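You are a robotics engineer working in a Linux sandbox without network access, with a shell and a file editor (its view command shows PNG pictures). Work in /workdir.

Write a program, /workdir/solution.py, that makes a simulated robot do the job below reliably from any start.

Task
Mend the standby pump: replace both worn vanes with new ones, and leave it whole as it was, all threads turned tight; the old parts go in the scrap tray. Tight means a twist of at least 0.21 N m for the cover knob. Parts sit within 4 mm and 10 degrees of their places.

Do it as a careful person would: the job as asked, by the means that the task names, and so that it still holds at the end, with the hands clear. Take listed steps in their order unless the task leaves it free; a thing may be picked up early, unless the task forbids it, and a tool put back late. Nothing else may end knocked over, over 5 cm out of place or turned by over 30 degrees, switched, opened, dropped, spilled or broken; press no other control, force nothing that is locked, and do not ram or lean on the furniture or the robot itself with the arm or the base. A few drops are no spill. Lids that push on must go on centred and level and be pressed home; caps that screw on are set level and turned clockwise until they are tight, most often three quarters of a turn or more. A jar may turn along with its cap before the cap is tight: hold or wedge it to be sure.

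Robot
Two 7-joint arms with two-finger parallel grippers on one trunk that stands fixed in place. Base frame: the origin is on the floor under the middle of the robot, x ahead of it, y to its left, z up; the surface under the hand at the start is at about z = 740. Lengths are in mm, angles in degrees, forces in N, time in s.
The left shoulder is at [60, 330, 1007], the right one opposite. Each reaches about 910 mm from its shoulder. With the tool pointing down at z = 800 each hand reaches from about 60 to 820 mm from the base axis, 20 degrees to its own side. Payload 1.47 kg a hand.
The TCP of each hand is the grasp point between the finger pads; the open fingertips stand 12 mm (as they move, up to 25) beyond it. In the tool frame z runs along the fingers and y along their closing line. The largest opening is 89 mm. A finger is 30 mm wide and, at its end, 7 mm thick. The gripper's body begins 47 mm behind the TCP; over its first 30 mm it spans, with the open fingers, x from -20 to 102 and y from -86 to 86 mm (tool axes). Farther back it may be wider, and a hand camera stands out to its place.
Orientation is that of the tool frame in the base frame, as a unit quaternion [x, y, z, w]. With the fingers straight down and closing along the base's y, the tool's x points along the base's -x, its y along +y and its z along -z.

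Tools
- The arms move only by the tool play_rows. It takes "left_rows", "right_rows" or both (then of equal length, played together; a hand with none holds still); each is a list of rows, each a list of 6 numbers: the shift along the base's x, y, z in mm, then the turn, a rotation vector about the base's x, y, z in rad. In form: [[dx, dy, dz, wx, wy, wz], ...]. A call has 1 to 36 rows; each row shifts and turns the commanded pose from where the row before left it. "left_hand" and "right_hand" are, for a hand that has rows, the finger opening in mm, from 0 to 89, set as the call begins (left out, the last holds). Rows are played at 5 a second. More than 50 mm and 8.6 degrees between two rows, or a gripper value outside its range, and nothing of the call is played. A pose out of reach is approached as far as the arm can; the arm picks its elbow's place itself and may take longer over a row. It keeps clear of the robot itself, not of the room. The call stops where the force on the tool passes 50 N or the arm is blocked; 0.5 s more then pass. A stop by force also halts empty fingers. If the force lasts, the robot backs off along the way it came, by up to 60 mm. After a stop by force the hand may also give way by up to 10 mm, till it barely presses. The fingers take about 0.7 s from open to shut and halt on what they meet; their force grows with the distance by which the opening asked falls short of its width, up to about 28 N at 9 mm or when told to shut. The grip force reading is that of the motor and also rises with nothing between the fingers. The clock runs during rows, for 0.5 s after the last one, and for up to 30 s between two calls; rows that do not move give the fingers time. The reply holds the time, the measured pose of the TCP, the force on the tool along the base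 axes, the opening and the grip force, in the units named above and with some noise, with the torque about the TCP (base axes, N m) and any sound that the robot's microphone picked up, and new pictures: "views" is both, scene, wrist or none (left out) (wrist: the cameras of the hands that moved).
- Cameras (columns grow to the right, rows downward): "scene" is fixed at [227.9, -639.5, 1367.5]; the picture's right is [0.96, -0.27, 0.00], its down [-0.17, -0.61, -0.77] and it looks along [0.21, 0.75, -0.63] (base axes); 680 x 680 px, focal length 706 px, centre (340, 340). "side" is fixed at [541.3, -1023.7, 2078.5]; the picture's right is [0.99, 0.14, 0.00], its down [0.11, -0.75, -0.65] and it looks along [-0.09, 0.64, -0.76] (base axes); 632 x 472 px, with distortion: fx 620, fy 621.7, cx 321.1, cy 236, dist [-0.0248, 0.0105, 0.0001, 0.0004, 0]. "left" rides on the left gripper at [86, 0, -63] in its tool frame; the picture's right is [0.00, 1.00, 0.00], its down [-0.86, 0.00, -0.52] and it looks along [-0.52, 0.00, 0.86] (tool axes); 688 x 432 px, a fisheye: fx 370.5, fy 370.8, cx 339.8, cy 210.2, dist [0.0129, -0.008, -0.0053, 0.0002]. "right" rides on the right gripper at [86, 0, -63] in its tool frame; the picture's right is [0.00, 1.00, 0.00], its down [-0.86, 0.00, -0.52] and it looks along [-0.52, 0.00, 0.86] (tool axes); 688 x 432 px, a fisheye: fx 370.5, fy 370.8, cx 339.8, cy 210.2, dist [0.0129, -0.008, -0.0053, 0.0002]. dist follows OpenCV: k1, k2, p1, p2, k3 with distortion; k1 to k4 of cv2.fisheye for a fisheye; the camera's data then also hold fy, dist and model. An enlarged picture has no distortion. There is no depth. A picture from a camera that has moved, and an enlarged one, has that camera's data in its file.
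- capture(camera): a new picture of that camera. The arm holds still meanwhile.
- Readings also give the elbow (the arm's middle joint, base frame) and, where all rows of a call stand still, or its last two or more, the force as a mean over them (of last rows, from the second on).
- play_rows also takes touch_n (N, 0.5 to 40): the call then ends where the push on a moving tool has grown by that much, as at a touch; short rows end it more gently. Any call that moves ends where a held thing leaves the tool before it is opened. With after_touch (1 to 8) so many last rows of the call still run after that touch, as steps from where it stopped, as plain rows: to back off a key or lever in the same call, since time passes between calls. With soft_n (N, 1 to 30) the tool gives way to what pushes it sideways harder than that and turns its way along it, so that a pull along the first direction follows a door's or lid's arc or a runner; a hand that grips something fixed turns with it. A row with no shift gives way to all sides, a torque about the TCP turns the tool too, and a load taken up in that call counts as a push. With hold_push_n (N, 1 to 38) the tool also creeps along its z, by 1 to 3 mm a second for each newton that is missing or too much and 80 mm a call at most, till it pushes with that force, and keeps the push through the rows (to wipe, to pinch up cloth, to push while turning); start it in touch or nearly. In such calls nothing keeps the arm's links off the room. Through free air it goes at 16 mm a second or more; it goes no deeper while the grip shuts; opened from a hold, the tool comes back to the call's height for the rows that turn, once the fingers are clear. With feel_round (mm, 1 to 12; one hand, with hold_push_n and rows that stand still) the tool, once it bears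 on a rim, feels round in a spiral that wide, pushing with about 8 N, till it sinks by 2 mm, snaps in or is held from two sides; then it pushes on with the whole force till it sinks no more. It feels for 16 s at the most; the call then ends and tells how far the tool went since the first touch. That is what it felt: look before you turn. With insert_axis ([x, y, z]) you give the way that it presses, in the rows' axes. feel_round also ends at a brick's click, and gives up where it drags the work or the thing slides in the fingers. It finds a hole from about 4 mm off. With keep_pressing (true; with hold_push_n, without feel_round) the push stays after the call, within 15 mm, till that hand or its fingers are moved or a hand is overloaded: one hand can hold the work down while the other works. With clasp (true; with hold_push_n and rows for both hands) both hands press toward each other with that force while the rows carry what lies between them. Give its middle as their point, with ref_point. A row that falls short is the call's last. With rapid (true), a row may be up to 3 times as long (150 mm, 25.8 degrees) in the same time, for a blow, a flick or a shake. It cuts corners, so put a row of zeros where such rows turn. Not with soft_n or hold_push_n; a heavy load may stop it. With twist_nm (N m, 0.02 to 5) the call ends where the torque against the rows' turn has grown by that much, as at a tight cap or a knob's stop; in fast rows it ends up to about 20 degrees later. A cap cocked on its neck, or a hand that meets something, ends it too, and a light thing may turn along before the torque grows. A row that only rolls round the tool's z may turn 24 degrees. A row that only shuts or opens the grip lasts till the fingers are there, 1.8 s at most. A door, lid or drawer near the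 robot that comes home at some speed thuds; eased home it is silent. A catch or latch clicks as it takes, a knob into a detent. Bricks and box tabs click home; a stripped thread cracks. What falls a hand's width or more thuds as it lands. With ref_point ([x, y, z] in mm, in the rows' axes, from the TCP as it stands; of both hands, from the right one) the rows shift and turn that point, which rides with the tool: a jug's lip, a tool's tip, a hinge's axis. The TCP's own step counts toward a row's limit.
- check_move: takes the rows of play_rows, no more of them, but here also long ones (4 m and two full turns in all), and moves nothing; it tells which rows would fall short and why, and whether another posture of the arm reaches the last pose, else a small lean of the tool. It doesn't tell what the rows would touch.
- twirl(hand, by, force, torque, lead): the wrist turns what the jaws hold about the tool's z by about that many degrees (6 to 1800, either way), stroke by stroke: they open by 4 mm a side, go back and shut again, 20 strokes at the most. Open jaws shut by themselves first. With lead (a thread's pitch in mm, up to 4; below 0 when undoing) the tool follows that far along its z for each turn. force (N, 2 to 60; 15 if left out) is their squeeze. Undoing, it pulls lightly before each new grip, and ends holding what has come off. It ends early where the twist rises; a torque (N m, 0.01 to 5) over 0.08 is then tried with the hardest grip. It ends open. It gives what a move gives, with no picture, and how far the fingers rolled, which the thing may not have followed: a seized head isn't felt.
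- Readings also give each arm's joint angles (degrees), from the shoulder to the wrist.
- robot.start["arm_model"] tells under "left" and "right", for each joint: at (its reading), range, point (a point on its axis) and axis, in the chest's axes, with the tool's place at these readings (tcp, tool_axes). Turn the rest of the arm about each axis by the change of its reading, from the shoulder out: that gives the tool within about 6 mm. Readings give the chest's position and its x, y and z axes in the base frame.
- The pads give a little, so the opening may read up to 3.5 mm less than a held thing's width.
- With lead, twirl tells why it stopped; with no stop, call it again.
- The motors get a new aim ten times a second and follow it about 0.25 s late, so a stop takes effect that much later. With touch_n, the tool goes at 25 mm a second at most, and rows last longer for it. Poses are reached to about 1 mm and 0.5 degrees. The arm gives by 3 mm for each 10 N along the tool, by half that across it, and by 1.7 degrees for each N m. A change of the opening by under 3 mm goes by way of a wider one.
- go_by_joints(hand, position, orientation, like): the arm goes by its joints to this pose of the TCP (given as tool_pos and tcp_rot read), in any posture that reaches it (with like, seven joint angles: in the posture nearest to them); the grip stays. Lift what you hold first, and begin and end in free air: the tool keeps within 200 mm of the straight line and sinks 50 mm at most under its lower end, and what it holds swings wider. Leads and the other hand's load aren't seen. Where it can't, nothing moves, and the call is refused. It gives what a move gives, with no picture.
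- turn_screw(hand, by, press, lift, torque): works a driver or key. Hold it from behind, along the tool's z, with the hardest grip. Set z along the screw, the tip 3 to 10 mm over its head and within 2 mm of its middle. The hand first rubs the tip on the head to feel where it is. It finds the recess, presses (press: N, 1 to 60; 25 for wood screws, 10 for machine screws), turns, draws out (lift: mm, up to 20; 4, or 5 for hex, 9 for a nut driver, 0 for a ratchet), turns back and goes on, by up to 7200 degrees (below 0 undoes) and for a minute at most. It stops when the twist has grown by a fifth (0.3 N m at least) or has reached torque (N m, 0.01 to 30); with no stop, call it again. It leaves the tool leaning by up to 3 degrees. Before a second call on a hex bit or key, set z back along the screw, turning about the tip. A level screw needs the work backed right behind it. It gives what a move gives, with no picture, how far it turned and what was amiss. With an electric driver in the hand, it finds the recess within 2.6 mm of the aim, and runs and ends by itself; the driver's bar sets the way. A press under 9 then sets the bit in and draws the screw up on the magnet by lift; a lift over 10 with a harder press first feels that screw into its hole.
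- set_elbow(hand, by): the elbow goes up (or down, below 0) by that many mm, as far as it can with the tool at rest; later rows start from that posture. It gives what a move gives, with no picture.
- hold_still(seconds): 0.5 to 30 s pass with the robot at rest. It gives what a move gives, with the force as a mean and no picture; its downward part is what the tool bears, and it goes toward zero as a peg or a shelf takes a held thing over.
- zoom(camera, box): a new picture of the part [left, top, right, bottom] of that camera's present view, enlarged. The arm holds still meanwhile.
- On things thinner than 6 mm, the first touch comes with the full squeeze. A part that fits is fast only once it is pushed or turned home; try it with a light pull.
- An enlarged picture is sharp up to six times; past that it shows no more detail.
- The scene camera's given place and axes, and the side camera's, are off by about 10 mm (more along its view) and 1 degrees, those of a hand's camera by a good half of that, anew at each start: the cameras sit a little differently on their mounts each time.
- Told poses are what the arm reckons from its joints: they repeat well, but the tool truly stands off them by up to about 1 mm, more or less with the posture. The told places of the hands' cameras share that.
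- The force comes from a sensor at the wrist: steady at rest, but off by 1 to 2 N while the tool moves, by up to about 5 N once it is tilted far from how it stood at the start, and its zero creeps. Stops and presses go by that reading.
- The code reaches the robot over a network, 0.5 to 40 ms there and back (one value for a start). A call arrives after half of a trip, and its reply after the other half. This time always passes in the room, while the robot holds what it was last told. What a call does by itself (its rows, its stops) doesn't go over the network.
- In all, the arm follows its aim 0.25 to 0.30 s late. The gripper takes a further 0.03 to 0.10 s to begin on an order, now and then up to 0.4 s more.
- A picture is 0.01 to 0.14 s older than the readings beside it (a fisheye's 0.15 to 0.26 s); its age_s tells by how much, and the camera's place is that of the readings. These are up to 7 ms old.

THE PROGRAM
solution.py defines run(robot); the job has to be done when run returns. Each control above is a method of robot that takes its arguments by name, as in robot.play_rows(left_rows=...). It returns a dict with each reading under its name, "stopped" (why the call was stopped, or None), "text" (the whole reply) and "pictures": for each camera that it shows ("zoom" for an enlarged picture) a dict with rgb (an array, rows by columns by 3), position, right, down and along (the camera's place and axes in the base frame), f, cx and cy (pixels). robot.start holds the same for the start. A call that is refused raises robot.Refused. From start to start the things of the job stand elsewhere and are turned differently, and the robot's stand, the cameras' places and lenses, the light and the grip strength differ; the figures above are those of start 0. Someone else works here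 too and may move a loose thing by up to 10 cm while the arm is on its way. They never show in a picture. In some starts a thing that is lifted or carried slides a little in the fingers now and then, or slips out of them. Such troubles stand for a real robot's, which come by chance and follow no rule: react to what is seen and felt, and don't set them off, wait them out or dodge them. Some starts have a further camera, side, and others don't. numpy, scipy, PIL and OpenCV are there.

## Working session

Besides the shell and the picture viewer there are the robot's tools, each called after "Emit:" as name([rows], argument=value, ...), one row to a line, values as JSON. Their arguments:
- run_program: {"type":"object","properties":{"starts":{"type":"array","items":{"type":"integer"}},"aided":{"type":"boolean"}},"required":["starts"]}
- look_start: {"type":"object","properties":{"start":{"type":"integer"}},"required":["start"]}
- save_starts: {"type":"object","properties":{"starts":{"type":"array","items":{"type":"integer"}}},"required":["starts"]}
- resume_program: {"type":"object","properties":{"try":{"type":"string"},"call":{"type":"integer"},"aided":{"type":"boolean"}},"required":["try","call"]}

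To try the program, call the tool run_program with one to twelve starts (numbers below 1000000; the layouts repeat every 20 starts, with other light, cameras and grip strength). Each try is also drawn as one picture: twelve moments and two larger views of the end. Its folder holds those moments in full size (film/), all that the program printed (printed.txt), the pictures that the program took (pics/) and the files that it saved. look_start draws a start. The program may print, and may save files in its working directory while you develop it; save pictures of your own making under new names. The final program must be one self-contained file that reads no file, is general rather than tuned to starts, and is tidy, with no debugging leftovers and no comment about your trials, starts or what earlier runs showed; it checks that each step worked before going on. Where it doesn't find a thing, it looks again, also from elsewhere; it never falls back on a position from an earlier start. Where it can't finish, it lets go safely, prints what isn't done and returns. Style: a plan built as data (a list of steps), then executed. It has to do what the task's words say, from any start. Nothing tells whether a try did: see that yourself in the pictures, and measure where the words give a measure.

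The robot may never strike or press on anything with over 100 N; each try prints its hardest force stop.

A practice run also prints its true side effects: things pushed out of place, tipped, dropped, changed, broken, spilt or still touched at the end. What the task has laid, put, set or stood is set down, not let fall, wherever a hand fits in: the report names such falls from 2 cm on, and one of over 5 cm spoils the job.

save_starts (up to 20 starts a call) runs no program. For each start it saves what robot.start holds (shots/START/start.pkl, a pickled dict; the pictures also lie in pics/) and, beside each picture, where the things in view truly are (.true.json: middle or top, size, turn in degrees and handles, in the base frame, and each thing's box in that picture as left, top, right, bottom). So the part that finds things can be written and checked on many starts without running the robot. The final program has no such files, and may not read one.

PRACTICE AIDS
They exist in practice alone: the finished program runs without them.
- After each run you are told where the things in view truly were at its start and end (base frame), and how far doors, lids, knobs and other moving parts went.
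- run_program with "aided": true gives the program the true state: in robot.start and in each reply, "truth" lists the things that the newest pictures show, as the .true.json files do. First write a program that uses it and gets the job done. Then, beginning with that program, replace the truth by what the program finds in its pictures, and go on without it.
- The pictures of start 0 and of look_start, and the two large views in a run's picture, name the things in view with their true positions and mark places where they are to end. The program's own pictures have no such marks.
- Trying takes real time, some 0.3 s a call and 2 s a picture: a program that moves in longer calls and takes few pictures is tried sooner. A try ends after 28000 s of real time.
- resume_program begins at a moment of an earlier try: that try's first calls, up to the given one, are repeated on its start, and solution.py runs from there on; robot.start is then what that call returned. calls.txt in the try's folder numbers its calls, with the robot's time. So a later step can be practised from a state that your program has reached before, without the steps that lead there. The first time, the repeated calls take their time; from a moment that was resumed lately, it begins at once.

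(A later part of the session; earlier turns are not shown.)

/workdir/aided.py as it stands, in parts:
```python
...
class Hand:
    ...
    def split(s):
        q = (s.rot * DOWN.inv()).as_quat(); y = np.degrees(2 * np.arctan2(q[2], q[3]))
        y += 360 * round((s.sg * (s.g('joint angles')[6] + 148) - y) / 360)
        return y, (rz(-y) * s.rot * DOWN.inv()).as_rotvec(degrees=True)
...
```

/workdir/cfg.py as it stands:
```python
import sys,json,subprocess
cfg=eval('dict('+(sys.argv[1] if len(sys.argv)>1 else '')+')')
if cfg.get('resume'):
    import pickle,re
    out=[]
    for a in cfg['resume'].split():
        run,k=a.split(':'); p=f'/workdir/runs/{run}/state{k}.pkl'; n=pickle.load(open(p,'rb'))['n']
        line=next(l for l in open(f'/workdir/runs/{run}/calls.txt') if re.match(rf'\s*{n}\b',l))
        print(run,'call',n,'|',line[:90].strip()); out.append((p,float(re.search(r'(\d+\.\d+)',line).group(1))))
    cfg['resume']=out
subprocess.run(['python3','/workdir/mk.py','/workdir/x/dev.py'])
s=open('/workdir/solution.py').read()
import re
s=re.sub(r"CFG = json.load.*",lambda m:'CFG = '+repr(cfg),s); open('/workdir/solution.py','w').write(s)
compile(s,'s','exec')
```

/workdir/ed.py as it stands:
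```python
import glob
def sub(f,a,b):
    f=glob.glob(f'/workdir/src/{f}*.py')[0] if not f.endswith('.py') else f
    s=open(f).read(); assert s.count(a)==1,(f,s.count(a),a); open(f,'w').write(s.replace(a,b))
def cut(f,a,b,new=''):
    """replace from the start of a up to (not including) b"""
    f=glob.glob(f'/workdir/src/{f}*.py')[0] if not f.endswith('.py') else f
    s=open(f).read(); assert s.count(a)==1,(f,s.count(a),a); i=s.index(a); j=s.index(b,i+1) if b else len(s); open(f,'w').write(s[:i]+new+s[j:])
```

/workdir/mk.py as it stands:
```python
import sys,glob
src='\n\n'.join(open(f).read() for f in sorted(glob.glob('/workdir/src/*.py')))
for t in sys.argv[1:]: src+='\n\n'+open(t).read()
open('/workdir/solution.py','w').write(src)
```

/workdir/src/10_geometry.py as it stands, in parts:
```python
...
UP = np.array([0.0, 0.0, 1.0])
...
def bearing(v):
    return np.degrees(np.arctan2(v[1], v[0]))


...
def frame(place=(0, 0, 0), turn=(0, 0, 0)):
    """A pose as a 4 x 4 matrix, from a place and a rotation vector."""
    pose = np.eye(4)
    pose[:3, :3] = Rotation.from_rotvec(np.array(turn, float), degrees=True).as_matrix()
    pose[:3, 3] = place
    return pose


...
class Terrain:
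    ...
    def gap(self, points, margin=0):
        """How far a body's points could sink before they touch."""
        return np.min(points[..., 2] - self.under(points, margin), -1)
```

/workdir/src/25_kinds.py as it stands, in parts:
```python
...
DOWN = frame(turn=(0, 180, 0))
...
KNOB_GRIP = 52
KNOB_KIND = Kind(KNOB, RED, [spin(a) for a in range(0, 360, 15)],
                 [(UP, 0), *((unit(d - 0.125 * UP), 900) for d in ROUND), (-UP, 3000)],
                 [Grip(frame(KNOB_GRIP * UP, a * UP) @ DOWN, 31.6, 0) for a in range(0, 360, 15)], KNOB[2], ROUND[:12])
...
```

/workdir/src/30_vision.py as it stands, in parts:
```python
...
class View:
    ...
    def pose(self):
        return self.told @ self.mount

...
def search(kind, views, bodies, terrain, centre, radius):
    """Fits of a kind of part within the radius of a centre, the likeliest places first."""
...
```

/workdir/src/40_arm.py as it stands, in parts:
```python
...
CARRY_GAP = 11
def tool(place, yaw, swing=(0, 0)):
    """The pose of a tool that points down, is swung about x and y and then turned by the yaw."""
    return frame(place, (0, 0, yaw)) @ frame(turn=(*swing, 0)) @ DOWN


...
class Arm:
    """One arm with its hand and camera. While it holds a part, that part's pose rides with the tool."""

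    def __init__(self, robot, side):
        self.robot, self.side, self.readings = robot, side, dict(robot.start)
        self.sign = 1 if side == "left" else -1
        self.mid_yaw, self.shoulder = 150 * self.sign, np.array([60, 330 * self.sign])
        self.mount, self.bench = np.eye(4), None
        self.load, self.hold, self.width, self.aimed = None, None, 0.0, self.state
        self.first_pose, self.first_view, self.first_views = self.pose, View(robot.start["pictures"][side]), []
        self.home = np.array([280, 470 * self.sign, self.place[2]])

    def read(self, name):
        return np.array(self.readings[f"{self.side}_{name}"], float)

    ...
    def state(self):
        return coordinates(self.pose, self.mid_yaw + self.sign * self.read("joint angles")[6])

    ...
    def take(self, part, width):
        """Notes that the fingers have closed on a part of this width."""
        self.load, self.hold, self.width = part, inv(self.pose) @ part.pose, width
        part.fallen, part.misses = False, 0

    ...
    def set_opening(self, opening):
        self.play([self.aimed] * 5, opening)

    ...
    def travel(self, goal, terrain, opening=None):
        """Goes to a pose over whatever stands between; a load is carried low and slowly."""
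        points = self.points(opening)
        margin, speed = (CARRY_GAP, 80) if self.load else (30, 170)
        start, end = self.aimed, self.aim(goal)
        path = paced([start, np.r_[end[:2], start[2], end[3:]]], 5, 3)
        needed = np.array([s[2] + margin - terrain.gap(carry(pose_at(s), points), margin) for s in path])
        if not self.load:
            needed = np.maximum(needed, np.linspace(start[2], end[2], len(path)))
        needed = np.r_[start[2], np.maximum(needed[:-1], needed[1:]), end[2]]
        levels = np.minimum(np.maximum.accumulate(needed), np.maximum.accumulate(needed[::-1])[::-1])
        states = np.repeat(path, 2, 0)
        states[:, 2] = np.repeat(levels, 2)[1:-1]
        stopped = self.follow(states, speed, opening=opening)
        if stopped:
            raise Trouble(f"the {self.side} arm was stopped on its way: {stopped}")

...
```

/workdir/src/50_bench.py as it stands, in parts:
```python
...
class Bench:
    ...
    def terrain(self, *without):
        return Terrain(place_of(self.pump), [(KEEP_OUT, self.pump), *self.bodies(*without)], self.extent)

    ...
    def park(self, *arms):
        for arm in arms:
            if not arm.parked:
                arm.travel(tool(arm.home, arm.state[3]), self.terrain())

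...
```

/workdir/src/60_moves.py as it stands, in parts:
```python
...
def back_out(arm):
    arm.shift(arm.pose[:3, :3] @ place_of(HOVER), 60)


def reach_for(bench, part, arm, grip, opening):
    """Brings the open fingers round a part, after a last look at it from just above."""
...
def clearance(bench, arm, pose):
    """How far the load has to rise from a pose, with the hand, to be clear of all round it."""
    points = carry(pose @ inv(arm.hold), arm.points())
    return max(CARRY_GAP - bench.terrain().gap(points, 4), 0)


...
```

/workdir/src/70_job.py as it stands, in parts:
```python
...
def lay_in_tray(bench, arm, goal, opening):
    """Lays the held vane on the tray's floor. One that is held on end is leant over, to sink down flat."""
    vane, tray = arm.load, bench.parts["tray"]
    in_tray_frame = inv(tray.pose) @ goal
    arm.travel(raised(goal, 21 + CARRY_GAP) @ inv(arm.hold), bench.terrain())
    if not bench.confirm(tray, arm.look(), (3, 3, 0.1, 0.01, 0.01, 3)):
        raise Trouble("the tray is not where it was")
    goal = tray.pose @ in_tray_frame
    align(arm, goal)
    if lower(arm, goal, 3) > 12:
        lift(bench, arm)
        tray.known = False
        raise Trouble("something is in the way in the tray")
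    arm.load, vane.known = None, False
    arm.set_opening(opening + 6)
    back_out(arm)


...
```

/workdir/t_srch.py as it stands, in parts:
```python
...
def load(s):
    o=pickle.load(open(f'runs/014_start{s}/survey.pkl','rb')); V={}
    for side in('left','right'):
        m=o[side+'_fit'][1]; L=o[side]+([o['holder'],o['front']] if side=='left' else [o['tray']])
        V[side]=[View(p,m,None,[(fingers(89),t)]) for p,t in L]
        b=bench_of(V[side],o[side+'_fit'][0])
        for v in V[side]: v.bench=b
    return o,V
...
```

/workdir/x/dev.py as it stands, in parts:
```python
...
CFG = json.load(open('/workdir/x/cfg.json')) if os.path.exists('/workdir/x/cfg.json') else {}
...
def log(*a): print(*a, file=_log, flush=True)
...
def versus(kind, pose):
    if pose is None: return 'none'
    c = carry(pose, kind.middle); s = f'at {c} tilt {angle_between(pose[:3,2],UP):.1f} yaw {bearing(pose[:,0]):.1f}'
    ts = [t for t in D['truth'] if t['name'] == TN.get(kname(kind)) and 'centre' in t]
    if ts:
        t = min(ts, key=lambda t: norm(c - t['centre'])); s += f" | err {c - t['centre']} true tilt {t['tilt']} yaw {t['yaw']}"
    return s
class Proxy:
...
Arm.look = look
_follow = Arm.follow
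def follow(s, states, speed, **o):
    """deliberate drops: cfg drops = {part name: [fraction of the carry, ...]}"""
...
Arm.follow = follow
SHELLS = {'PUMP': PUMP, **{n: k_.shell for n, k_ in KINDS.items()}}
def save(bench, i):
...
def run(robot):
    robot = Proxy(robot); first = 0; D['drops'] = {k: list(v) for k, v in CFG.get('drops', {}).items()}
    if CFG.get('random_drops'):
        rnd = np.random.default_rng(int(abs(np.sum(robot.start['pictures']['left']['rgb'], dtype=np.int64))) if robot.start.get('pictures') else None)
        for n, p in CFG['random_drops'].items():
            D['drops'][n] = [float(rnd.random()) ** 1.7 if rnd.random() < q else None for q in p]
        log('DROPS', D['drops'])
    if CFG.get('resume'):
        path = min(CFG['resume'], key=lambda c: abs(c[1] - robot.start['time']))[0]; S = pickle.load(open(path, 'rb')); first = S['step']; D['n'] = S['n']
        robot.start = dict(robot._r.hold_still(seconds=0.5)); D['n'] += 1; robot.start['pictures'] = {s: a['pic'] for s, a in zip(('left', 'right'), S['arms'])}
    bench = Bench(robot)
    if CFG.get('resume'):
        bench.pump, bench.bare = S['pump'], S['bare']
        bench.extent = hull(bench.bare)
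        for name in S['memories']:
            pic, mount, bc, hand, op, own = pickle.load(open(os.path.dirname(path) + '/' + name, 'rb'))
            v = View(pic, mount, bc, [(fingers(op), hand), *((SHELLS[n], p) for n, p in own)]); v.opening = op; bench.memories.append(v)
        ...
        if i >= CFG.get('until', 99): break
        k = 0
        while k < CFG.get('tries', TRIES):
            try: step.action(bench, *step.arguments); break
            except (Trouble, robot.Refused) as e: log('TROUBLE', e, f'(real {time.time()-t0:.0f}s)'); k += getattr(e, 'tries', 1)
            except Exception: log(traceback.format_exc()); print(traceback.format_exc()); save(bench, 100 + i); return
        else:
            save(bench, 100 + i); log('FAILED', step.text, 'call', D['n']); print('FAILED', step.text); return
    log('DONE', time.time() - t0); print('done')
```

```bash
cd /workdir; python3 - <<'E'
from ed import *
sub('40','''        self.load, self.hold, self.width, self.aimed = None, None, 0.0, self.state
''','''        self.load, self.hold, self.width, self.leeway, self.aimed = None, None, 0.0, CARRY_GAP, self.state
''')
sub('40','''    """One arm with its hand and camera. While it holds a part, that part's pose rides with the tool."""
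''','''    """One arm with its hand and camera.

    While it holds a part, that part's pose rides with the tool, and it is carried with so much leeway."""
''')
sub('40','''        self.load, self.hold, self.width = part, inv(self.pose) @ part.pose, width
''','''        self.load, self.hold, self.width, self.leeway = part, inv(self.pose) @ part.pose, width, CARRY_GAP
''')
sub('40','''        """Goes to a pose over whatever stands between; a load is carried low and slowly."""
        points = self.points(opening)
        margin, speed = (CARRY_GAP, 80) if self.load else (30, 170)
''','''        """Goes to a pose over whatever stands between. A load is carried low and by feel; after a bump, higher."""
        points, margin = self.points(opening), self.leeway if self.load else 30
''')
sub('40','''        stopped = self.follow(states, speed, opening=opening)
        if stopped:
''','''        stopped = self.follow(states, 25, touch_n=12) if self.load else self.follow(states, 170, opening=opening)
        if stopped:
            self.leeway += 15
''')
sub('60','''    return max(CARRY_GAP - bench.terrain().gap(points, 4), 0)''','''    return max(arm.leeway - bench.terrain().gap(points, 4), 0)''')
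sub('70','21 + CARRY_GAP','21 + arm.leeway')
f='x/dev.py'
cut(f,'_follow = Arm.follow','SHELLS = ','''_lift = lift
def lift(bench, arm):
    """deliberate drops: cfg drop_p = chances for the successive picks of one step"""
    ps = D.get('chances') or [0]; p = ps.pop(0) * CFG.get('drop_w', {}).get(arm.load.name.split()[-1], 1); D['drop_at'] = None
    if D['rnd'].random() < p:
        D['drop_at'] = D['rnd'].uniform(40, 130) if D['rnd'].random() < CFG.get('natural', .7) else D['rnd'].uniform(10, 300)
    return _lift(bench, arm)
_play = Arm.play
def play(s, states, opening=None, **o):
    if s.load and D.get('drop_at') is not None and opening is None:
        st = list(states); way = np.r_[0, np.cumsum(norm(np.diff(np.array(st)[:, :3], axis=0), axis=1))]
        if way[-1] > D['drop_at']:
            k = int(np.searchsorted(way, D['drop_at'])) - 1; D['drop_at'] = None
            stopped = k > 0 and _play(s, st[:k + 1], **o)
            if stopped: return stopped
            log('   DELIBERATE DROP', s.load.name, versus(s.load.kind, s.load.pose))
            st = st[max(k, 0):max(k, 0) + 3]; _play(s, st + st[-1:] * 2, round(s.width + 12)); _play(s, [s.aimed] * 5, 0); _play(s, [s.aimed] * 5, 0)
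            return ''
        D['drop_at'] -= way[-1]
    return _play(s, states, opening, **o)
Arm.play = play
def measure(bench):
    for side in ('left', 'right'):
        knob, arm = bench.parts[f'{side} knob'], getattr(bench, side)
        grip = KNOB_KIND.grips[0]._replace(pose=frame(KNOB_GRIP * UP, (arm.mid_yaw - bearing(knob.pose[:, 0])) * UP) @ DOWN)
        reach_for(bench, knob, arm, grip, 48); z0 = arm.read('torque')[2]; arm.set_opening(0); arm.set_opening(0); out = []
        for k in range(12):
            arm.play([arm.aimed, *[arm.aimed + (0, 0, 0, -1.5, 0, 0)] * 3])
            t = [t for t in D['truth'] if t['name'] == 'cover knob']; t = min(t, key=lambda t: norm(knob.middle - t['centre']))['yaw'] if t else None
            out.append(f"{arm.state[3]:.1f}:{arm.read('torque')[2] - z0:.2f}:{t}")
            if abs(arm.read('torque')[2] - z0) > .42: break
        log('MEASURE', side, *out); arm.set_opening(48); back_out(arm)
    bench.park(*bench.arms)
''')
cut(f,"    robot = Proxy(robot); first = 0;","    if CFG.get('resume'):\n        path",'''    robot = Proxy(robot); first = 0
    D['rnd'] = np.random.default_rng(CFG.get('seed', 0) + (int(np.sum(robot.start['pictures']['left']['rgb'], dtype=np.int64)) if robot.start.get('pictures', {}).get('left') else 0))
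''')
sub(f,"        k = 0\n","        k = 0; D['chances'] = list(CFG.get('drop_p', []))\n")
sub(f,"    log('DONE', time.time() - t0); print('done')","    log('DONE', time.time() - t0); print('done')\n    if CFG.get('measure'): measure(bench)")
E
python3 cfg.py "tries=14,drop_p=[.9,.25,.1],measure=True"; python3 -c "import solution"
```

```text
(no output)
```

Emit:
run_program(starts=[200,201,203,205,206,207,211,212,213,214,216,219], aided=true)

```text
start 200: the program ran to its end; ended at 3734 s after 1514 calls; force stops 0; side effects: none; picture: runs/028_start200/film.png
truly, at the start (base frame, mm): pump cover middle [420.0, 10.0, 821.0], turned -90.0 degrees; carbon vane middle [410.0, 260.0, 762.0], turned 0.0 degrees; carbon vane middle [410.0, 200.0, 762.0], turned 0.0 degrees; cover knob middle [420.0, 92.0, 824.0], turned -90.0 degrees; cover knob middle [420.0, -72.0, 824.0], turned -90.0 degrees; scrap tray top [296.0, -188.0, 744.0], turned -91.0 degrees; scrap tray middle [296.0, -188.0, 752.0], turned -91.0 degrees; leaflet middle [734.0, -35.0, 873.0], turned -90.0 degrees
truly, at the end (base frame, mm): pump cover middle [561.0, 163.0, 772.0], turned -50.0 degrees; carbon vane middle [437.0, -12.0, 795.0], turned -45.0 degrees; carbon vane middle [410.0, 260.0, 762.0], turned 0.0 degrees; carbon vane middle [410.0, 200.0, 762.0], turned 0.0 degrees; cover knob middle [346.0, 151.0, 762.0], turned -176.0 degrees; cover knob middle [414.0, -189.0, 762.0], turned 134.0 degrees; worn vane middle [442.0, 27.0, 795.0], turned 49.0 degrees; worn vane middle [398.0, 27.0, 795.0], turned 135.0 degrees; scrap tray top [296.0, -188.0, 744.0], turned -91.0 degrees; leaflet middle [738.0, -36.0, 873.0], turned -91.0 degrees; tin middle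 [300.0, -420.0, 749.0], turned -115.0 degrees; loupe middle [390.0, -425.0, 749.0], turned -90.0 degrees; tin middle [480.0, -415.0, 749.0], turned -81.0 degrees; scrap tray middle [296.0, -188.0, 752.0], turned -91.0 degrees
FAILED set the cover aside

start 201: the program ran to its end; ended at 2445 s after 936 calls; force stops 0; side effects: none; picture: runs/028_start201/film.png
truly, at the start (base frame, mm): pump cover middle [420.0, 10.0, 821.0], turned -90.0 degrees; carbon vane middle [410.0, 260.0, 762.0], turned 0.0 degrees; carbon vane middle [410.0, 200.0, 762.0], turned 0.0 degrees; cover knob middle [420.0, 92.0, 824.0], turned -90.0 degrees; cover knob middle [420.0, -72.0, 824.0], turned -90.0 degrees; scrap tray top [388.0, -236.0, 744.0], turned -85.0 degrees; scrap tray middle [388.0, -236.0, 752.0], turned -85.0 degrees; tin middle [480.0, -415.0, 749.0], turned -81.0 degrees; loupe middle [390.0, -425.0, 749.0], turned -90.0 degrees; tin middle [300.0, -420.0, 749.0], turned -115.0 degrees; leaflet middle [764.0, 67.0, 873.0], turned -88.0 degrees
truly, at the end (base frame, mm): pump cover middle [420.0, 9.0, 821.0], turned -90.0 degrees; carbon vane middle [398.0, 27.0, 795.0], turned 135.0 degrees; carbon vane middle [443.0, 27.0, 795.0], turned -135.0 degrees; cover knob middle [420.0, 92.0, 824.0], turned -102.0 degrees; cover knob middle [420.0, -72.0, 824.0], turned 20.0 degrees; worn vane middle [391.0, -211.0, 746.0], turned 95.0 degrees; worn vane middle [391.0, -255.0, 746.0], turned 95.0 degrees; scrap tray top [389.0, -237.0, 744.0], turned -85.0 degrees; tin middle [300.0, -420.0, 749.0], turned -115.0 degrees; loupe middle [390.0, -425.0, 749.0], turned -90.0 degrees; tin middle [480.0, -415.0, 749.0], turned -81.0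 degrees; scrap tray middle [389.0, -237.0, 752.0], turned -85.0 degrees
done

start 203: the program ran to its end; ended at 924 s after 408 calls; force stops 0; side effects: pump knob0 on the floor; picture: runs/028_start203/film.png
truly, at the start (base frame, mm): pump cover middle [420.0, 10.0, 821.0], turned -90.0 degrees; carbon vane middle [410.0, 260.0, 762.0], turned 0.0 degrees; carbon vane middle [410.0, 200.0, 762.0], turned 0.0 degrees; cover knob middle [420.0, 92.0, 824.0], turned -90.0 degrees; cover knob middle [420.0, -72.0, 824.0], turned -90.0 degrees; scrap tray top [522.0, -213.0, 744.0], turned -72.0 degrees; scrap tray middle [522.0, -213.0, 752.0], turned -72.0 degrees; leaflet middle [743.0, -28.0, 873.0], turned -91.0 degrees; loupe middle [390.0, -425.0, 749.0], turned -90.0 degrees; tin middle [300.0, -420.0, 749.0], turned -115.0 degrees
truly, at the end (base frame, mm): pump cover middle [420.0, 10.0, 821.0], turned -90.0 degrees; carbon vane middle [410.0, 260.0, 762.0], turned 0.0 degrees; carbon vane middle [410.0, 200.0, 762.0], turned 0.0 degrees; cover knob middle [-133.0, 304.0, 22.0], turned 59.0 degrees; cover knob middle [420.0, -72.0, 824.0], turned -90.0 degrees; scrap tray top [522.0, -213.0, 744.0], turned -72.0 degrees; loupe middle [390.0, -425.0, 749.0], turned -90.0 degrees; tin middle [480.0, -415.0, 749.0], turned -81.0 degrees; tin middle [300.0, -420.0, 749.0], turned -115.0 degrees; scrap tray middle [522.0, -213.0, 752.0], turned -72.0 degrees; purple ink can middle [800.0, -360.0, 786.0], turned -80.0 degrees; leaflet middle [699.0, -730.0, 873.0], turned -90.0 degrees
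FAILED set the left knob aside

start 205: the program ran to its end; ended at 2130 s after 789 calls; force stops 1, the hardest at 54 N; side effects: none; picture: runs/028_start205/film.png
truly, at the start (base frame, mm): pump cover middle [420.0, 10.0, 821.0], turned -90.0 degrees; carbon vane middle [410.0, 260.0, 762.0], turned 0.0 degrees; carbon vane middle [410.0, 200.0, 762.0], turned 0.0 degrees; cover knob middle [420.0, 92.0, 824.0], turned -90.0 degrees; cover knob middle [420.0, -72.0, 824.0], turned -90.0 degrees; scrap tray top [478.0, -217.0, 744.0], turned -121.0 degrees; scrap tray middle [478.0, -217.0, 752.0], turned -121.0 degrees; leaflet middle [758.0, -38.0, 873.0], turned -90.0 degrees
truly, at the end (base frame, mm): pump cover middle [420.0, 10.0, 821.0], turned -91.0 degrees; carbon vane middle [398.0, 27.0, 795.0], turned 134.0 degrees; carbon vane middle [443.0, 27.0, 795.0], turned 44.0 degrees; cover knob middle [420.0, 92.0, 824.0], turned -99.0 degrees; cover knob middle [420.0, -72.0, 824.0], turned 108.0 degrees; worn vane middle [468.0, -236.0, 746.0], turned 58.0 degrees; worn vane middle [487.0, -198.0, 746.0], turned -120.0 degrees; scrap tray top [478.0, -216.0, 744.0], turned -121.0 degrees; tin middle [300.0, -420.0, 749.0], turned -115.0 degrees; loupe middle [390.0, -425.0, 749.0], turned -90.0 degrees; tin middle [480.0, -415.0, 749.0], turned -81.0 degrees
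done

start 206: the program ran to its end; ended at 734 s after 354 calls; force stops 1, the hardest at 50 N; side effects: none; picture: runs/028_start206/film.png
truly, at the start (base frame, mm): pump cover middle [470.0, 110.0, 821.0], turned -90.0 degrees; carbon vane middle [460.0, 360.0, 762.0], turned 0.0 degrees; carbon vane middle [460.0, 300.0, 762.0], turned 0.0 degrees; cover knob middle [470.0, 192.0, 824.0], turned -90.0 degrees; cover knob middle [470.0, 28.0, 824.0], turned -90.0 degrees; scrap tray top [379.0, -132.0, 744.0], turned -106.0 degrees; scrap tray middle [379.0, -132.0, 752.0], turned -106.0 degrees; tin middle [350.0, -320.0, 749.0], turned -115.0 degrees; loupe middle [440.0, -325.0, 749.0], turned -90.0 degrees; tin middle [530.0, -315.0, 749.0], turned -81.0 degrees
truly, at the end (base frame, mm): pump cover middle [470.0, 110.0, 821.0], turned -90.0 degrees; carbon vane middle [460.0, 360.0, 762.0], turned 0.0 degrees; carbon vane middle [460.0, 300.0, 762.0], turned 0.0 degrees; cover knob middle [352.0, 302.0, 755.0], turned 56.0 degrees; cover knob middle [470.0, 28.0, 824.0], turned -90.0 degrees; scrap tray top [379.0, -132.0, 744.0], turned -106.0 degrees; tin middle [350.0, -320.0, 749.0], turned -115.0 degrees; loupe middle [440.0, -325.0, 749.0], turned -90.0 degrees
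FAILED set the left knob aside

start 207: the program ran to its end; ended at 2257 s after 918 calls; force stops 1, the hardest at 64 N; side effects: none; picture: runs/028_start207/film.png
truly, at the start (base frame, mm): pump cover middle [420.0, -40.0, 821.0], turned -90.0 degrees; carbon vane middle [410.0, 210.0, 762.0], turned 0.0 degrees; carbon vane middle [410.0, 150.0, 762.0], turned 0.0 degrees; cover knob middle [420.0, 42.0, 824.0], turned -90.0 degrees; cover knob middle [420.0, -122.0, 824.0], turned -90.0 degrees; scrap tray top [527.0, -305.0, 744.0], turned -118.0 degrees; scrap tray middle [527.0, -305.0, 752.0], turned -118.0 degrees; loupe middle [390.0, -475.0, 749.0], turned -90.0 degrees; tin middle [480.0, -465.0, 749.0], turned -81.0 degrees; tin middle [300.0, -470.0, 749.0], turned -115.0 degrees
truly, at the end (base frame, mm): pump cover middle [421.0, -40.0, 821.0], turned -90.0 degrees; carbon vane middle [398.0, -23.0, 795.0], turned 135.0 degrees; carbon vane middle [442.0, -22.0, 795.0], turned 45.0 degrees; cover knob middle [420.0, 42.0, 824.0], turned -27.0 degrees; cover knob middle [420.0, -122.0, 824.0], turned 31.0 degrees; worn vane middle [514.0, -333.0, 746.0], turned 40.0 degrees; worn vane middle [540.0, -284.0, 746.0], turned 62.0 degrees; scrap tray top [528.0, -305.0, 744.0], turned -118.0 degrees; tin middle [300.0, -470.0, 749.0], turned -115.0 degrees; loupe middle [390.0, -475.0, 749.0], turned -90.0 degrees; tin middle [480.0, -465.0, 749.0], turned -81.0 degrees; scrap tray middle [528.0, -305.0, 752.0], turned -118.0 degrees
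done

start 211: the program ran to its end; ended at 2372 s after 941 calls; force stops 1, the hardest at 56 N; side effects: none; picture: runs/028_start211/film.png
truly, at the start (base frame, mm): pump cover middle [420.0, 110.0, 821.0], turned -90.0 degrees; carbon vane middle [410.0, 360.0, 762.0], turned 0.0 degrees; carbon vane middle [410.0, 300.0, 762.0], turned 0.0 degrees; cover knob middle [420.0, 192.0, 824.0], turned -90.0 degrees; cover knob middle [420.0, 28.0, 824.0], turned -90.0 degrees; scrap tray top [436.0, -86.0, 744.0], turned 6.0 degrees; scrap tray middle [436.0, -86.0, 752.0], turned 6.0 degrees; loupe middle [390.0, -325.0, 749.0], turned -90.0 degrees; tin middle [480.0, -315.0, 749.0], turned -81.0 degrees; tin middle [300.0, -320.0, 749.0], turned -115.0 degrees
truly, at the end (base frame, mm): pump cover middle [420.0, 110.0, 821.0], turned -90.0 degrees; carbon vane middle [397.0, 127.0, 795.0], turned 136.0 degrees; carbon vane middle [442.0, 128.0, 795.0], turned 46.0 degrees; cover knob middle [420.0, 192.0, 824.0], turned -141.0 degrees; cover knob middle [420.0, 28.0, 824.0], turned -137.0 degrees; worn vane middle [462.0, -90.0, 746.0], turned 7.0 degrees; worn vane middle [413.0, -90.0, 746.0], turned -174.0 degrees; scrap tray top [436.0, -87.0, 744.0], turned 6.0 degrees; tin middle [300.0, -320.0, 749.0], turned -115.0 degrees; loupe middle [390.0, -325.0, 749.0], turned -90.0 degrees; tin middle [480.0, -315.0, 749.0], turned -81.0 degrees
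done

start 212: the program ran to its end; ended at 722 s after 192 calls; force stops 0; side effects: none; picture: runs/028_start212/film.png
truly, at the start (base frame, mm): pump cover middle [470.0, 110.0, 821.0], turned -90.0 degrees; carbon vane middle [460.0, 360.0, 762.0], turned 0.0 degrees; carbon vane middle [460.0, 300.0, 762.0], turned 0.0 degrees; cover knob middle [470.0, 192.0, 824.0], turned -90.0 degrees; cover knob middle [470.0, 28.0, 824.0], turned -90.0 degrees; scrap tray top [435.0, -71.0, 744.0], turned 2.0 degrees; scrap tray middle [435.0, -71.0, 752.0], turned 2.0 degrees; tin middle [350.0, -320.0, 749.0], turned -115.0 degrees; loupe middle [440.0, -325.0, 749.0], turned -90.0 degrees; tin middle [530.0, -315.0, 749.0], turned -81.0 degrees
truly, at the end (base frame, mm): pump cover middle [471.0, 111.0, 821.0], turned -90.0 degrees; carbon vane middle [460.0, 360.0, 762.0], turned 0.0 degrees; carbon vane middle [460.0, 300.0, 762.0], turned 0.0 degrees; cover knob middle [394.0, 253.0, 762.0], turned 180.0 degrees; cover knob middle [683.0, -187.0, 754.0], turned -158.0 degrees; scrap tray top [435.0, -71.0, 744.0], turned 2.0 degrees; tin middle [350.0, -320.0, 749.0], turned -115.0 degrees; loupe middle [440.0, -325.0, 749.0], turned -90.0 degrees; tin middle [530.0, -315.0, 749.0], turned -81.0 degrees
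FAILED set the right knob aside

start 213: the program ran to its end; ended at 3336 s after 1495 calls; force stops 0; side effects: none; picture: runs/028_start213/film.png
truly, at the start (base frame, mm): pump cover middle [420.0, 10.0, 821.0], turned -90.0 degrees; carbon vane middle [410.0, 260.0, 762.0], turned 0.0 degrees; carbon vane middle [410.0, 200.0, 762.0], turned 0.0 degrees; cover knob middle [420.0, 92.0, 824.0], turned -90.0 degrees; cover knob middle [420.0, -72.0, 824.0], turned -90.0 degrees; scrap tray top [328.0, -215.0, 744.0], turned -89.0 degrees; scrap tray middle [328.0, -215.0, 752.0], turned -89.0 degrees
truly, at the end (base frame, mm): pump cover middle [420.0, 10.0, 821.0], turned -90.0 degrees; carbon vane middle [410.0, 260.0, 762.0], turned 0.0 degrees; carbon vane middle [410.0, 200.0, 762.0], turned 0.0 degrees; cover knob middle [321.0, 178.0, 762.0], turned -172.0 degrees; cover knob middle [448.0, -237.0, 755.0], turned -89.0 degrees; scrap tray top [328.0, -215.0, 744.0], turned -89.0 degrees; scrap tray middle [328.0, -215.0, 752.0], turned -89.0 degrees; tin middle [480.0, -415.0, 749.0], turned -81.0 degrees; loupe middle [390.0, -425.0, 749.0], turned -90.0 degrees; tin middle [300.0, -420.0, 749.0], turned -115.0 degrees; purple ink can middle [800.0, -360.0, 786.0], turned -80.0 degrees; leaflet middle [738.0, 109.0, 873.0], turned -83.0 degrees
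FAILED set the right knob aside

start 214: the program ran to its end; ended at 2439 s after 1074 calls; force stops 0; side effects: pump vane3 is still touched; picture: runs/028_start214/film.png
truly, at the start (base frame, mm): pump cover middle [420.0, -90.0, 821.0], turned -90.0 degrees; carbon vane middle [410.0, 160.0, 762.0], turned 0.0 degrees; carbon vane middle [410.0, 100.0, 762.0], turned 0.0 degrees; cover knob middle [420.0, -8.0, 824.0], turned -90.0 degrees; cover knob middle [420.0, -172.0, 824.0], turned -90.0 degrees; scrap tray top [536.0, -324.0, 744.0], turned -123.0 degrees; scrap tray middle [536.0, -324.0, 752.0], turned -123.0 degrees; loupe middle [390.0, -525.0, 749.0], turned -90.0 degrees; tin middle [300.0, -520.0, 749.0], turned -115.0 degrees; tin middle [480.0, -515.0, 749.0], turned -81.0 degrees
truly, at the end (base frame, mm): pump cover middle [546.0, 149.0, 771.0], turned -90.0 degrees; carbon vane middle [437.0, -112.0, 795.0], turned -45.0 degrees; carbon vane middle [410.0, 160.0, 762.0], turned 0.0 degrees; carbon vane middle [403.0, -112.0, 795.0], turned -135.0 degrees; carbon vane middle [186.0, 195.0, 794.0], turned 175.0 degrees; cover knob middle [297.0, 31.0, 762.0], turned 147.0 degrees; cover knob middle [377.0, -263.0, 762.0], turned 44.0 degrees; worn vane middle [550.0, -302.0, 746.0], turned 56.0 degrees; worn vane middle [523.0, -343.0, 746.0], turned -123.0 degrees; scrap tray top [538.0, -325.0, 744.0], turned -123.0 degrees; tin middle [300.0, -520.0, 749.0], turned -115.0 degrees; loupe middle [390.0, -525.0, 749.0], turned -90.0 degrees; tin middle [480.0, -515.0, 749.0], turned -81.0 degrees
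FAILED fit the first new vane

start 216: the program ran to its end; ended at 2617 s after 1038 calls; force stops 0; side effects: none; picture: runs/028_start216/film.png
truly, at the start (base frame, mm): pump cover middle [420.0, 60.0, 821.0], turned -90.0 degrees; carbon vane middle [410.0, 310.0, 762.0], turned 0.0 degrees; carbon vane middle [410.0, 250.0, 762.0], turned 0.0 degrees; cover knob middle [420.0, 142.0, 824.0], turned -90.0 degrees; cover knob middle [420.0, -22.0, 824.0], turned -90.0 degrees; scrap tray top [476.0, -207.0, 744.0], turned -110.0 degrees; scrap tray middle [476.0, -207.0, 752.0], turned -110.0 degrees; leaflet middle [743.0, 41.0, 873.0], turned -93.0 degrees; tin middle [480.0, -365.0, 749.0], turned -81.0 degrees; loupe middle [390.0, -375.0, 749.0], turned -90.0 degrees; tin middle [300.0, -370.0, 749.0], turned -115.0 degrees
truly, at the end (base frame, mm): pump cover middle [420.0, 61.0, 821.0], turned -90.0 degrees; carbon vane middle [398.0, 77.0, 795.0], turned 135.0 degrees; carbon vane middle [443.0, 78.0, 795.0], turned -135.0 degrees; cover knob middle [420.0, 142.0, 824.0], turned -34.0 degrees; cover knob middle [420.0, -22.0, 824.0], turned -132.0 degrees; worn vane middle [466.0, -230.0, 746.0], turned -110.0 degrees; worn vane middle [479.0, -185.0, 746.0], turned -98.0 degrees; scrap tray top [477.0, -207.0, 744.0], turned -110.0 degrees; tin middle [300.0, -370.0, 749.0], turned -115.0 degrees; loupe middle [390.0, -375.0, 749.0], turned -90.0 degrees; tin middle [480.0, -365.0, 749.0], turned -81.0 degrees; scrap tray middle [477.0, -207.0, 752.0], turned -110.0 degrees
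done

start 219: the program ran to its end; ended at 1787 s after 732 calls; force stops 0; side effects: none; picture: runs/028_start219/film.png
truly, at the start (base frame, mm): pump cover middle [420.0, -90.0, 821.0], turned -90.0 degrees; carbon vane middle [410.0, 160.0, 762.0], turned 0.0 degrees; carbon vane middle [410.0, 100.0, 762.0], turned 0.0 degrees; cover knob middle [420.0, -8.0, 824.0], turned -90.0 degrees; cover knob middle [420.0, -172.0, 824.0], turned -90.0 degrees; scrap tray top [414.0, -367.0, 744.0], turned -64.0 degrees; scrap tray middle [414.0, -367.0, 752.0], turned -64.0 degrees; leaflet middle [735.0, -25.0, 873.0], turned -91.0 degrees; tin middle [480.0, -515.0, 749.0], turned -81.0 degrees; loupe middle [390.0, -525.0, 749.0], turned -90.0 degrees; tin middle [300.0, -520.0, 749.0], turned -115.0 degrees
truly, at the end (base frame, mm): pump cover middle [492.0, 61.0, 772.0], turned -151.0 degrees; carbon vane middle [437.0, -112.0, 795.0], turned -45.0 degrees; carbon vane middle [410.0, 160.0, 762.0], turned 0.0 degrees; carbon vane middle [403.0, -112.0, 795.0], turned -135.0 degrees; carbon vane middle [410.0, 100.0, 762.0], turned 0.0 degrees; cover knob middle [326.0, 75.0, 762.0], turned 52.0 degrees; cover knob middle [416.0, -234.0, 762.0], turned -100.0 degrees; worn vane middle [441.0, -73.0, 795.0], turned 46.0 degrees; worn vane middle [398.0, -73.0, 795.0], turned 135.0 degrees; scrap tray top [413.0, -362.0, 744.0], turned -64.0 degrees; tin middle [300.0, -520.0, 749.0], turned -115.0 degrees; leaflet middle [735.0, -25.0, 873.0], turned -91.0 degrees; loupe middle [390.0, -525.0, 749.0], turned -90.0 degrees; scrap tray middle [413.0, -362.0, 752.0], turned -64.0 degrees; tin middle [480.0, -515.0, 749.0], turned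 -81.0 degrees
FAILED set the cover aside
```

```bash
cd /workdir; for r in runs/028_*; do echo "== $r drops $(grep -c DELIB $r/log.txt) $(grep -E 'DONE|FAILED' $r/log.txt)"; grep -E "TROUBLE|DRAG ->|REFUSED|limit at" $r/log.txt | grep -v "slipped out" | sed -E 's/\(real [0-9]+s\)//; s/.*(#[0-9]+).*(limit at [0-9]+ N).*/FORCE \1 \2/; s/ +DRAG -> (True|False).*/DRAG \1/; s/TROUBLE the //' | cut -c1-90 | uniq -c | awk '{$1=$1; printf "%s; ", $0} END{print ""}' | cut -c1-900; grep MEASURE $r/log.txt; done
```

```text
== runs/028_start200 drops 3 FAILED set the cover aside call 1514
1 right knob is not where it was; 1 cover is not where it was; 1 fingers missed the cover; 1 DRAG True; 1 cover is not where it was; 1 fingers missed the cover; 1 DRAG True; 1 fingers missed the cover; 1 cover is not where it was; 6 DRAG True; 1 cover does not stay where it is put; 6 DRAG True; 1 cover does not stay where it is put; 6 DRAG True; 1 cover does not stay where it is put; 6 DRAG True; 1 cover does not stay where it is put; 6 DRAG True; 1 cover does not stay where it is put; 6 DRAG True; 1 cover does not stay where it is put; 6 DRAG True; 1 cover does not stay where it is put; 
== runs/028_start201 drops 11 DONE 4139.984885692596
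1 REFUSED go_by_joints it found no way there; nothing moved; 1 TROUBLE something is in the way under the second new vane; 1 REFUSED go_by_joints it found no way there; nothing moved; 1 fingers met something on their way to the right knob; 
MEASURE left 149.3:0.56:-102.0
MEASURE right -150.9:0.43:20.0
== runs/028_start203 drops 1 FAILED set the left knob aside call 408
4 left knob was not found; 
== runs/028_start205 drops 8 DONE 3638.476951599121
1 FORCE #389 limit at 54 N; 1 left knob is not where it was; 1 REFUSED go_by_joints it found no way there; nothing moved; 
MEASURE left 148.6:0.03:-97.0 147.0:0.32:-99.0 145.7:0.43:-99.0
MEASURE right -150.7:0.32:109.0 -151.8:0.43:108.0
== runs/028_start206 drops 1 FAILED set the left knob aside call 352
1 left arm was stopped on its way: stopped in row 23 (left hand): the arm was blocked (forea; 1 left arm was stopped on its way: stopped in row 12 (left hand): the arm was blocked (forea; 1 DRAG True; 1 left arm was stopped on its way: stopped in row 22 (left hand): the arm was blocked (forea; 1 REFUSED go_by_joints it found no way there; nothing moved; 1 left arm was stopped on its way: stopped in row 3 (left hand): the arm was blocked (forear; 1 left arm was stopped on its way: stopped in row 11 (left hand): the arm was blocked (forea; 1 DRAG True; 1 left arm was stopped on its way: stopped in row 22 (left hand): the arm was blocked (forea; 1 REFUSED go_by_joints it found no way there; nothing moved; 1 left arm was stopped on its way: stopped in row 10 (left hand): the arm was blocked (upper; 1 DRAG True; 1 left arm was stopped on its way: stopped in row 21 (left hand): the arm was blo
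== runs/028_start207 drops 9 DONE 3955.6054985523224
1 TROUBLE something is in the way under the first new vane; 1 FORCE #554 limit at 64 N; 1 left arm was stopped on its way: stopped in row 2 (left hand): the held thing left the too; 
MEASURE left 148.4:0.47:-27.0
MEASURE right -151.1:0.18:33.0 -152.7:0.38:32.0 -153.8:0.48:31.0
== runs/028_start211 drops 10 DONE 4125.0689923763275
1 fingers missed the second worn vane; 1 REFUSED go_by_joints it found no way there; nothing moved; 1 FORCE #586 limit at 56 N; 2 REFUSED go_by_joints it found no way there; nothing moved; 1 left knob has not come tight; 
MEASURE left 148.7:0.18:-141.0 147.1:0.31:-141.0 145.6:0.00:-141.0 144.3:0.34:-141.0 142.6:0.46:-141.0
MEASURE right -150.9:-0.08:-134.0 -152.7:0.35:-135.0 -153.9:0.04:-135.0 -155.5:0.38:-135.0 -157.2:0.33:-136.0 -158.5:0.28:-136.0 -160.0:0.19:-136.0 -161.4:0.36:-136.0 -162.6:0.46:-137.0
== runs/028_start212 drops 2 FAILED set the right knob aside call 192
1 DRAG False; 1 right knob lies where the fingers cannot get at it; 2 DRAG False; 1 right knob lies where the fingers cannot get at it; 2 DRAG False; 1 right knob lies where the fingers cannot get at it; 2 DRAG False; 1 right knob lies where the fingers cannot get at it; 2 DRAG False; 1 right knob lies where the fingers cannot get at it; 2 DRAG False; 1 right knob lies where the fingers cannot get at it; 
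== runs/028_start213 drops 2 FAILED set the right knob aside call 1495
1 fingers missed the left knob; 13 right knob does not stay where it is put; 
== runs/028_start214 drops 3 FAILED fit the first new vane call 1056
1 TROUBLE something is in the way under the left knob; 2 REFUSED go_by_joints it found no way there; nothing moved; 1 fingers missed the first new vane; 2 REFUSED go_by_joints it found no way there; nothing moved; 1 left arm was stopped on its way: stopped in row 4 (left hand): the arm was blocked (upper; 2 REFUSED go_by_joints it found no way there; nothing moved; 1 left arm was stopped on its way: stopped in row 8 (left hand): the arm was blocked (upper; 5 REFUSED go_by_joints it found no way there; nothing moved; 1 first new vane was not found; 1 REFUSED go_by_joints it found no way there; nothing moved; 1 first new vane is not where it was; 2 REFUSED go_by_joints it found no way there; nothing moved; 1 first new vane was not found; 1 REFUSED go_by_joints it found no way there; nothing moved; 1 DRAG True; 3 REFUSED go_by_joints it found no way there; nothing moved; 1 first new vane wa
== runs/028_start216 drops 11 DONE 4491.741228818893
2 REFUSED go_by_joints it found no way there; nothing moved; 1 DRAG True; 1 second worn vane does not stay where it is put; 1 left arm was stopped on its way: stopped in row 3 (left hand): the held thing left the too; 1 TROUBLE something is in the way under the left knob; 
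MEASURE left 149.7:0.27:-30.0 148.1:0.34:-31.0 146.6:0.39:-32.0 145.1:0.24:-33.0 144.0:0.60:-34.0
MEASURE right -151.0:0.03:-125.0 -152.5:0.18:-126.0 -154.5:0.04:-128.0 -155.5:0.16:-129.0 -157.2:0.34:-130.0 -158.5:0.16:-131.0 -160.0:0.59:-132.0
== runs/028_start219 drops 3 FAILED set the cover aside call 732
2 fingers missed the cover; 1 DRAG True; 2 fingers missed the cover; 1 DRAG True; 2 fingers missed the cover; 1 DRAG True; 2 fingers missed the cover; 1 DRAG True; 2 fingers missed the cover; 1 DRAG True; 2 fingers missed the cover; 1 DRAG True; 1 fingers missed the cover; 
```

```bash
cd /workdir; cat > t_tight.py <<'E'
import re,glob,sys
for r in sorted(sum((glob.glob(f'runs/{a}_*/log.txt') for a in sys.argv[1:]),[])):
    L=open(r).read().split('\n'); out=[]; y0=None; rolled=[]
    for i,l in enumerate(L):
        m=re.search(r'refit.*KNOB_KIND.*true tilt \S+ yaw (\S+)',l)
        if m:
            if rolled: out.append(f"{(y0-float(m.group(1)))%360:.0f}({'+'.join(rolled)})"); rolled=[]
            y0=float(m.group(1))
        if 'twirl' in l and "'torque'" in l: rolled.append(re.search(r'rolled: (\S+)',l).group(1).replace('.0','').replace('720','F'))
    if out: print(r.split('/')[1],*out)
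E
python3 t_tight.py 022 025 028; grep -h "rose" runs/028_start216/log.txt | cut -c100-500; grep -B3 -A3 "has not come tight" runs/028_start211/log.txt | cut -c1-400
```

```text
022_start0 15(F+F+F+10) 14(F+F+F+11)
022_start5 18(F+F+F+11) 15(F+F+F+11)
025_start10 16(F+F+F+10) 15(F+F+F+10)
025_start13 17(F+F+F+10) 15(F+F+F+10)
025_start15 19(F+F+F+10) 15(F+F+F+10)
025_start16 17(F+F+F+10) 15(F+F+F+10)
025_start17 18(F+F+F+10) 15(F+F+F+11)
025_start18 17(F+F+F+10) 18(F+F+F+10)
025_start20 17(F+F+F+10) 16(F+F+F+10)
025_start27 16(F+F+F+10) 16(F+F+F+10)
028_start201 21(F+F+F+10) 15(F+F+F+10)
028_start205 17(F+F+F+10) 21(F+F+F+9)
028_start207 19(F+F+F+10) 18(F+F+F+10)
028_start211 0(0) 19(F+F+F+10) 15(F+F+F+10)
028_start216 15(F+F+F+11) 14(F+F+F+11)
 140   1  43 102] {'by': 720, 'lead': 1.25, 'torque': 0.3} the twist at the wrist rose to the torque asked for fingers rolled: 11.0
 125  -7  46 -89] {'by': 720, 'lead': 1.25, 'torque': 0.3} the twist at the wrist rose to the torque asked for fingers rolled: 11.0
  #801 t1837.2 9 l [417.7 197.9 904.2 219.2   0.8  -0.3] F[ 0.1 -0.6 -0.5] op47.2 J[  76   74 -103  117 -110  -94  176]   stops so far: 1, the hardest at 56 N
  #802 t1839.6 twirl l [417.4 198.4 904.2 219.2   0.8  -0.3] F[ 0.2 -0.3 -0.2] op0.0 J[  76   74 -103  118 -110  -94  176] {'by': 720, 'lead': 1.25, 'torque': 0.3} the jaws are shut, and hold nothing stops so far: 1, the hardest at 56 N fingers rolled: 0.0
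  #803 t1840.5 6 l [416.8 199.2 913.8 218.7   0.9   0.2] F[ 0.3 -0.6 -0.4] op0.0   stops so far: 1, the hardest at 56 N
TROUBLE the left knob has not come tight (real 3352s)
  #804 t1842.3 3 l [416.9 200.9 923.4 218.7   0.9   0.2] F[ 0.3 -0.3 -0.5] op0.0   stops so far: 1, the hardest at 56 N
  #805 t1846.1 go_by_joints l [416.1 200.4 923.3 218.5   0.9   0.2] F[ 0.1 -0.3 -0.5] op0.0 J[ 18 -15   2 140   1  54  58] {'position': [416.9, 200.9, 923.4], 'orientation': [0.943, 0.331, 0.004, 0.007], 'like': [19.88637331206314, 0, 0, 117.1, 0, -94.6, 175.2]}  stops so far: 1, the hardest at 56 N
  #807 t1849.0 11 l [419.6 218.8 969.7 264.8   0.2  -7.8] F[ 0.1 -0.3 -0.5] op0.0 J[ 11 -19   2 136  10  62  93]   stops so far: 1, the hardest at 56 N
```

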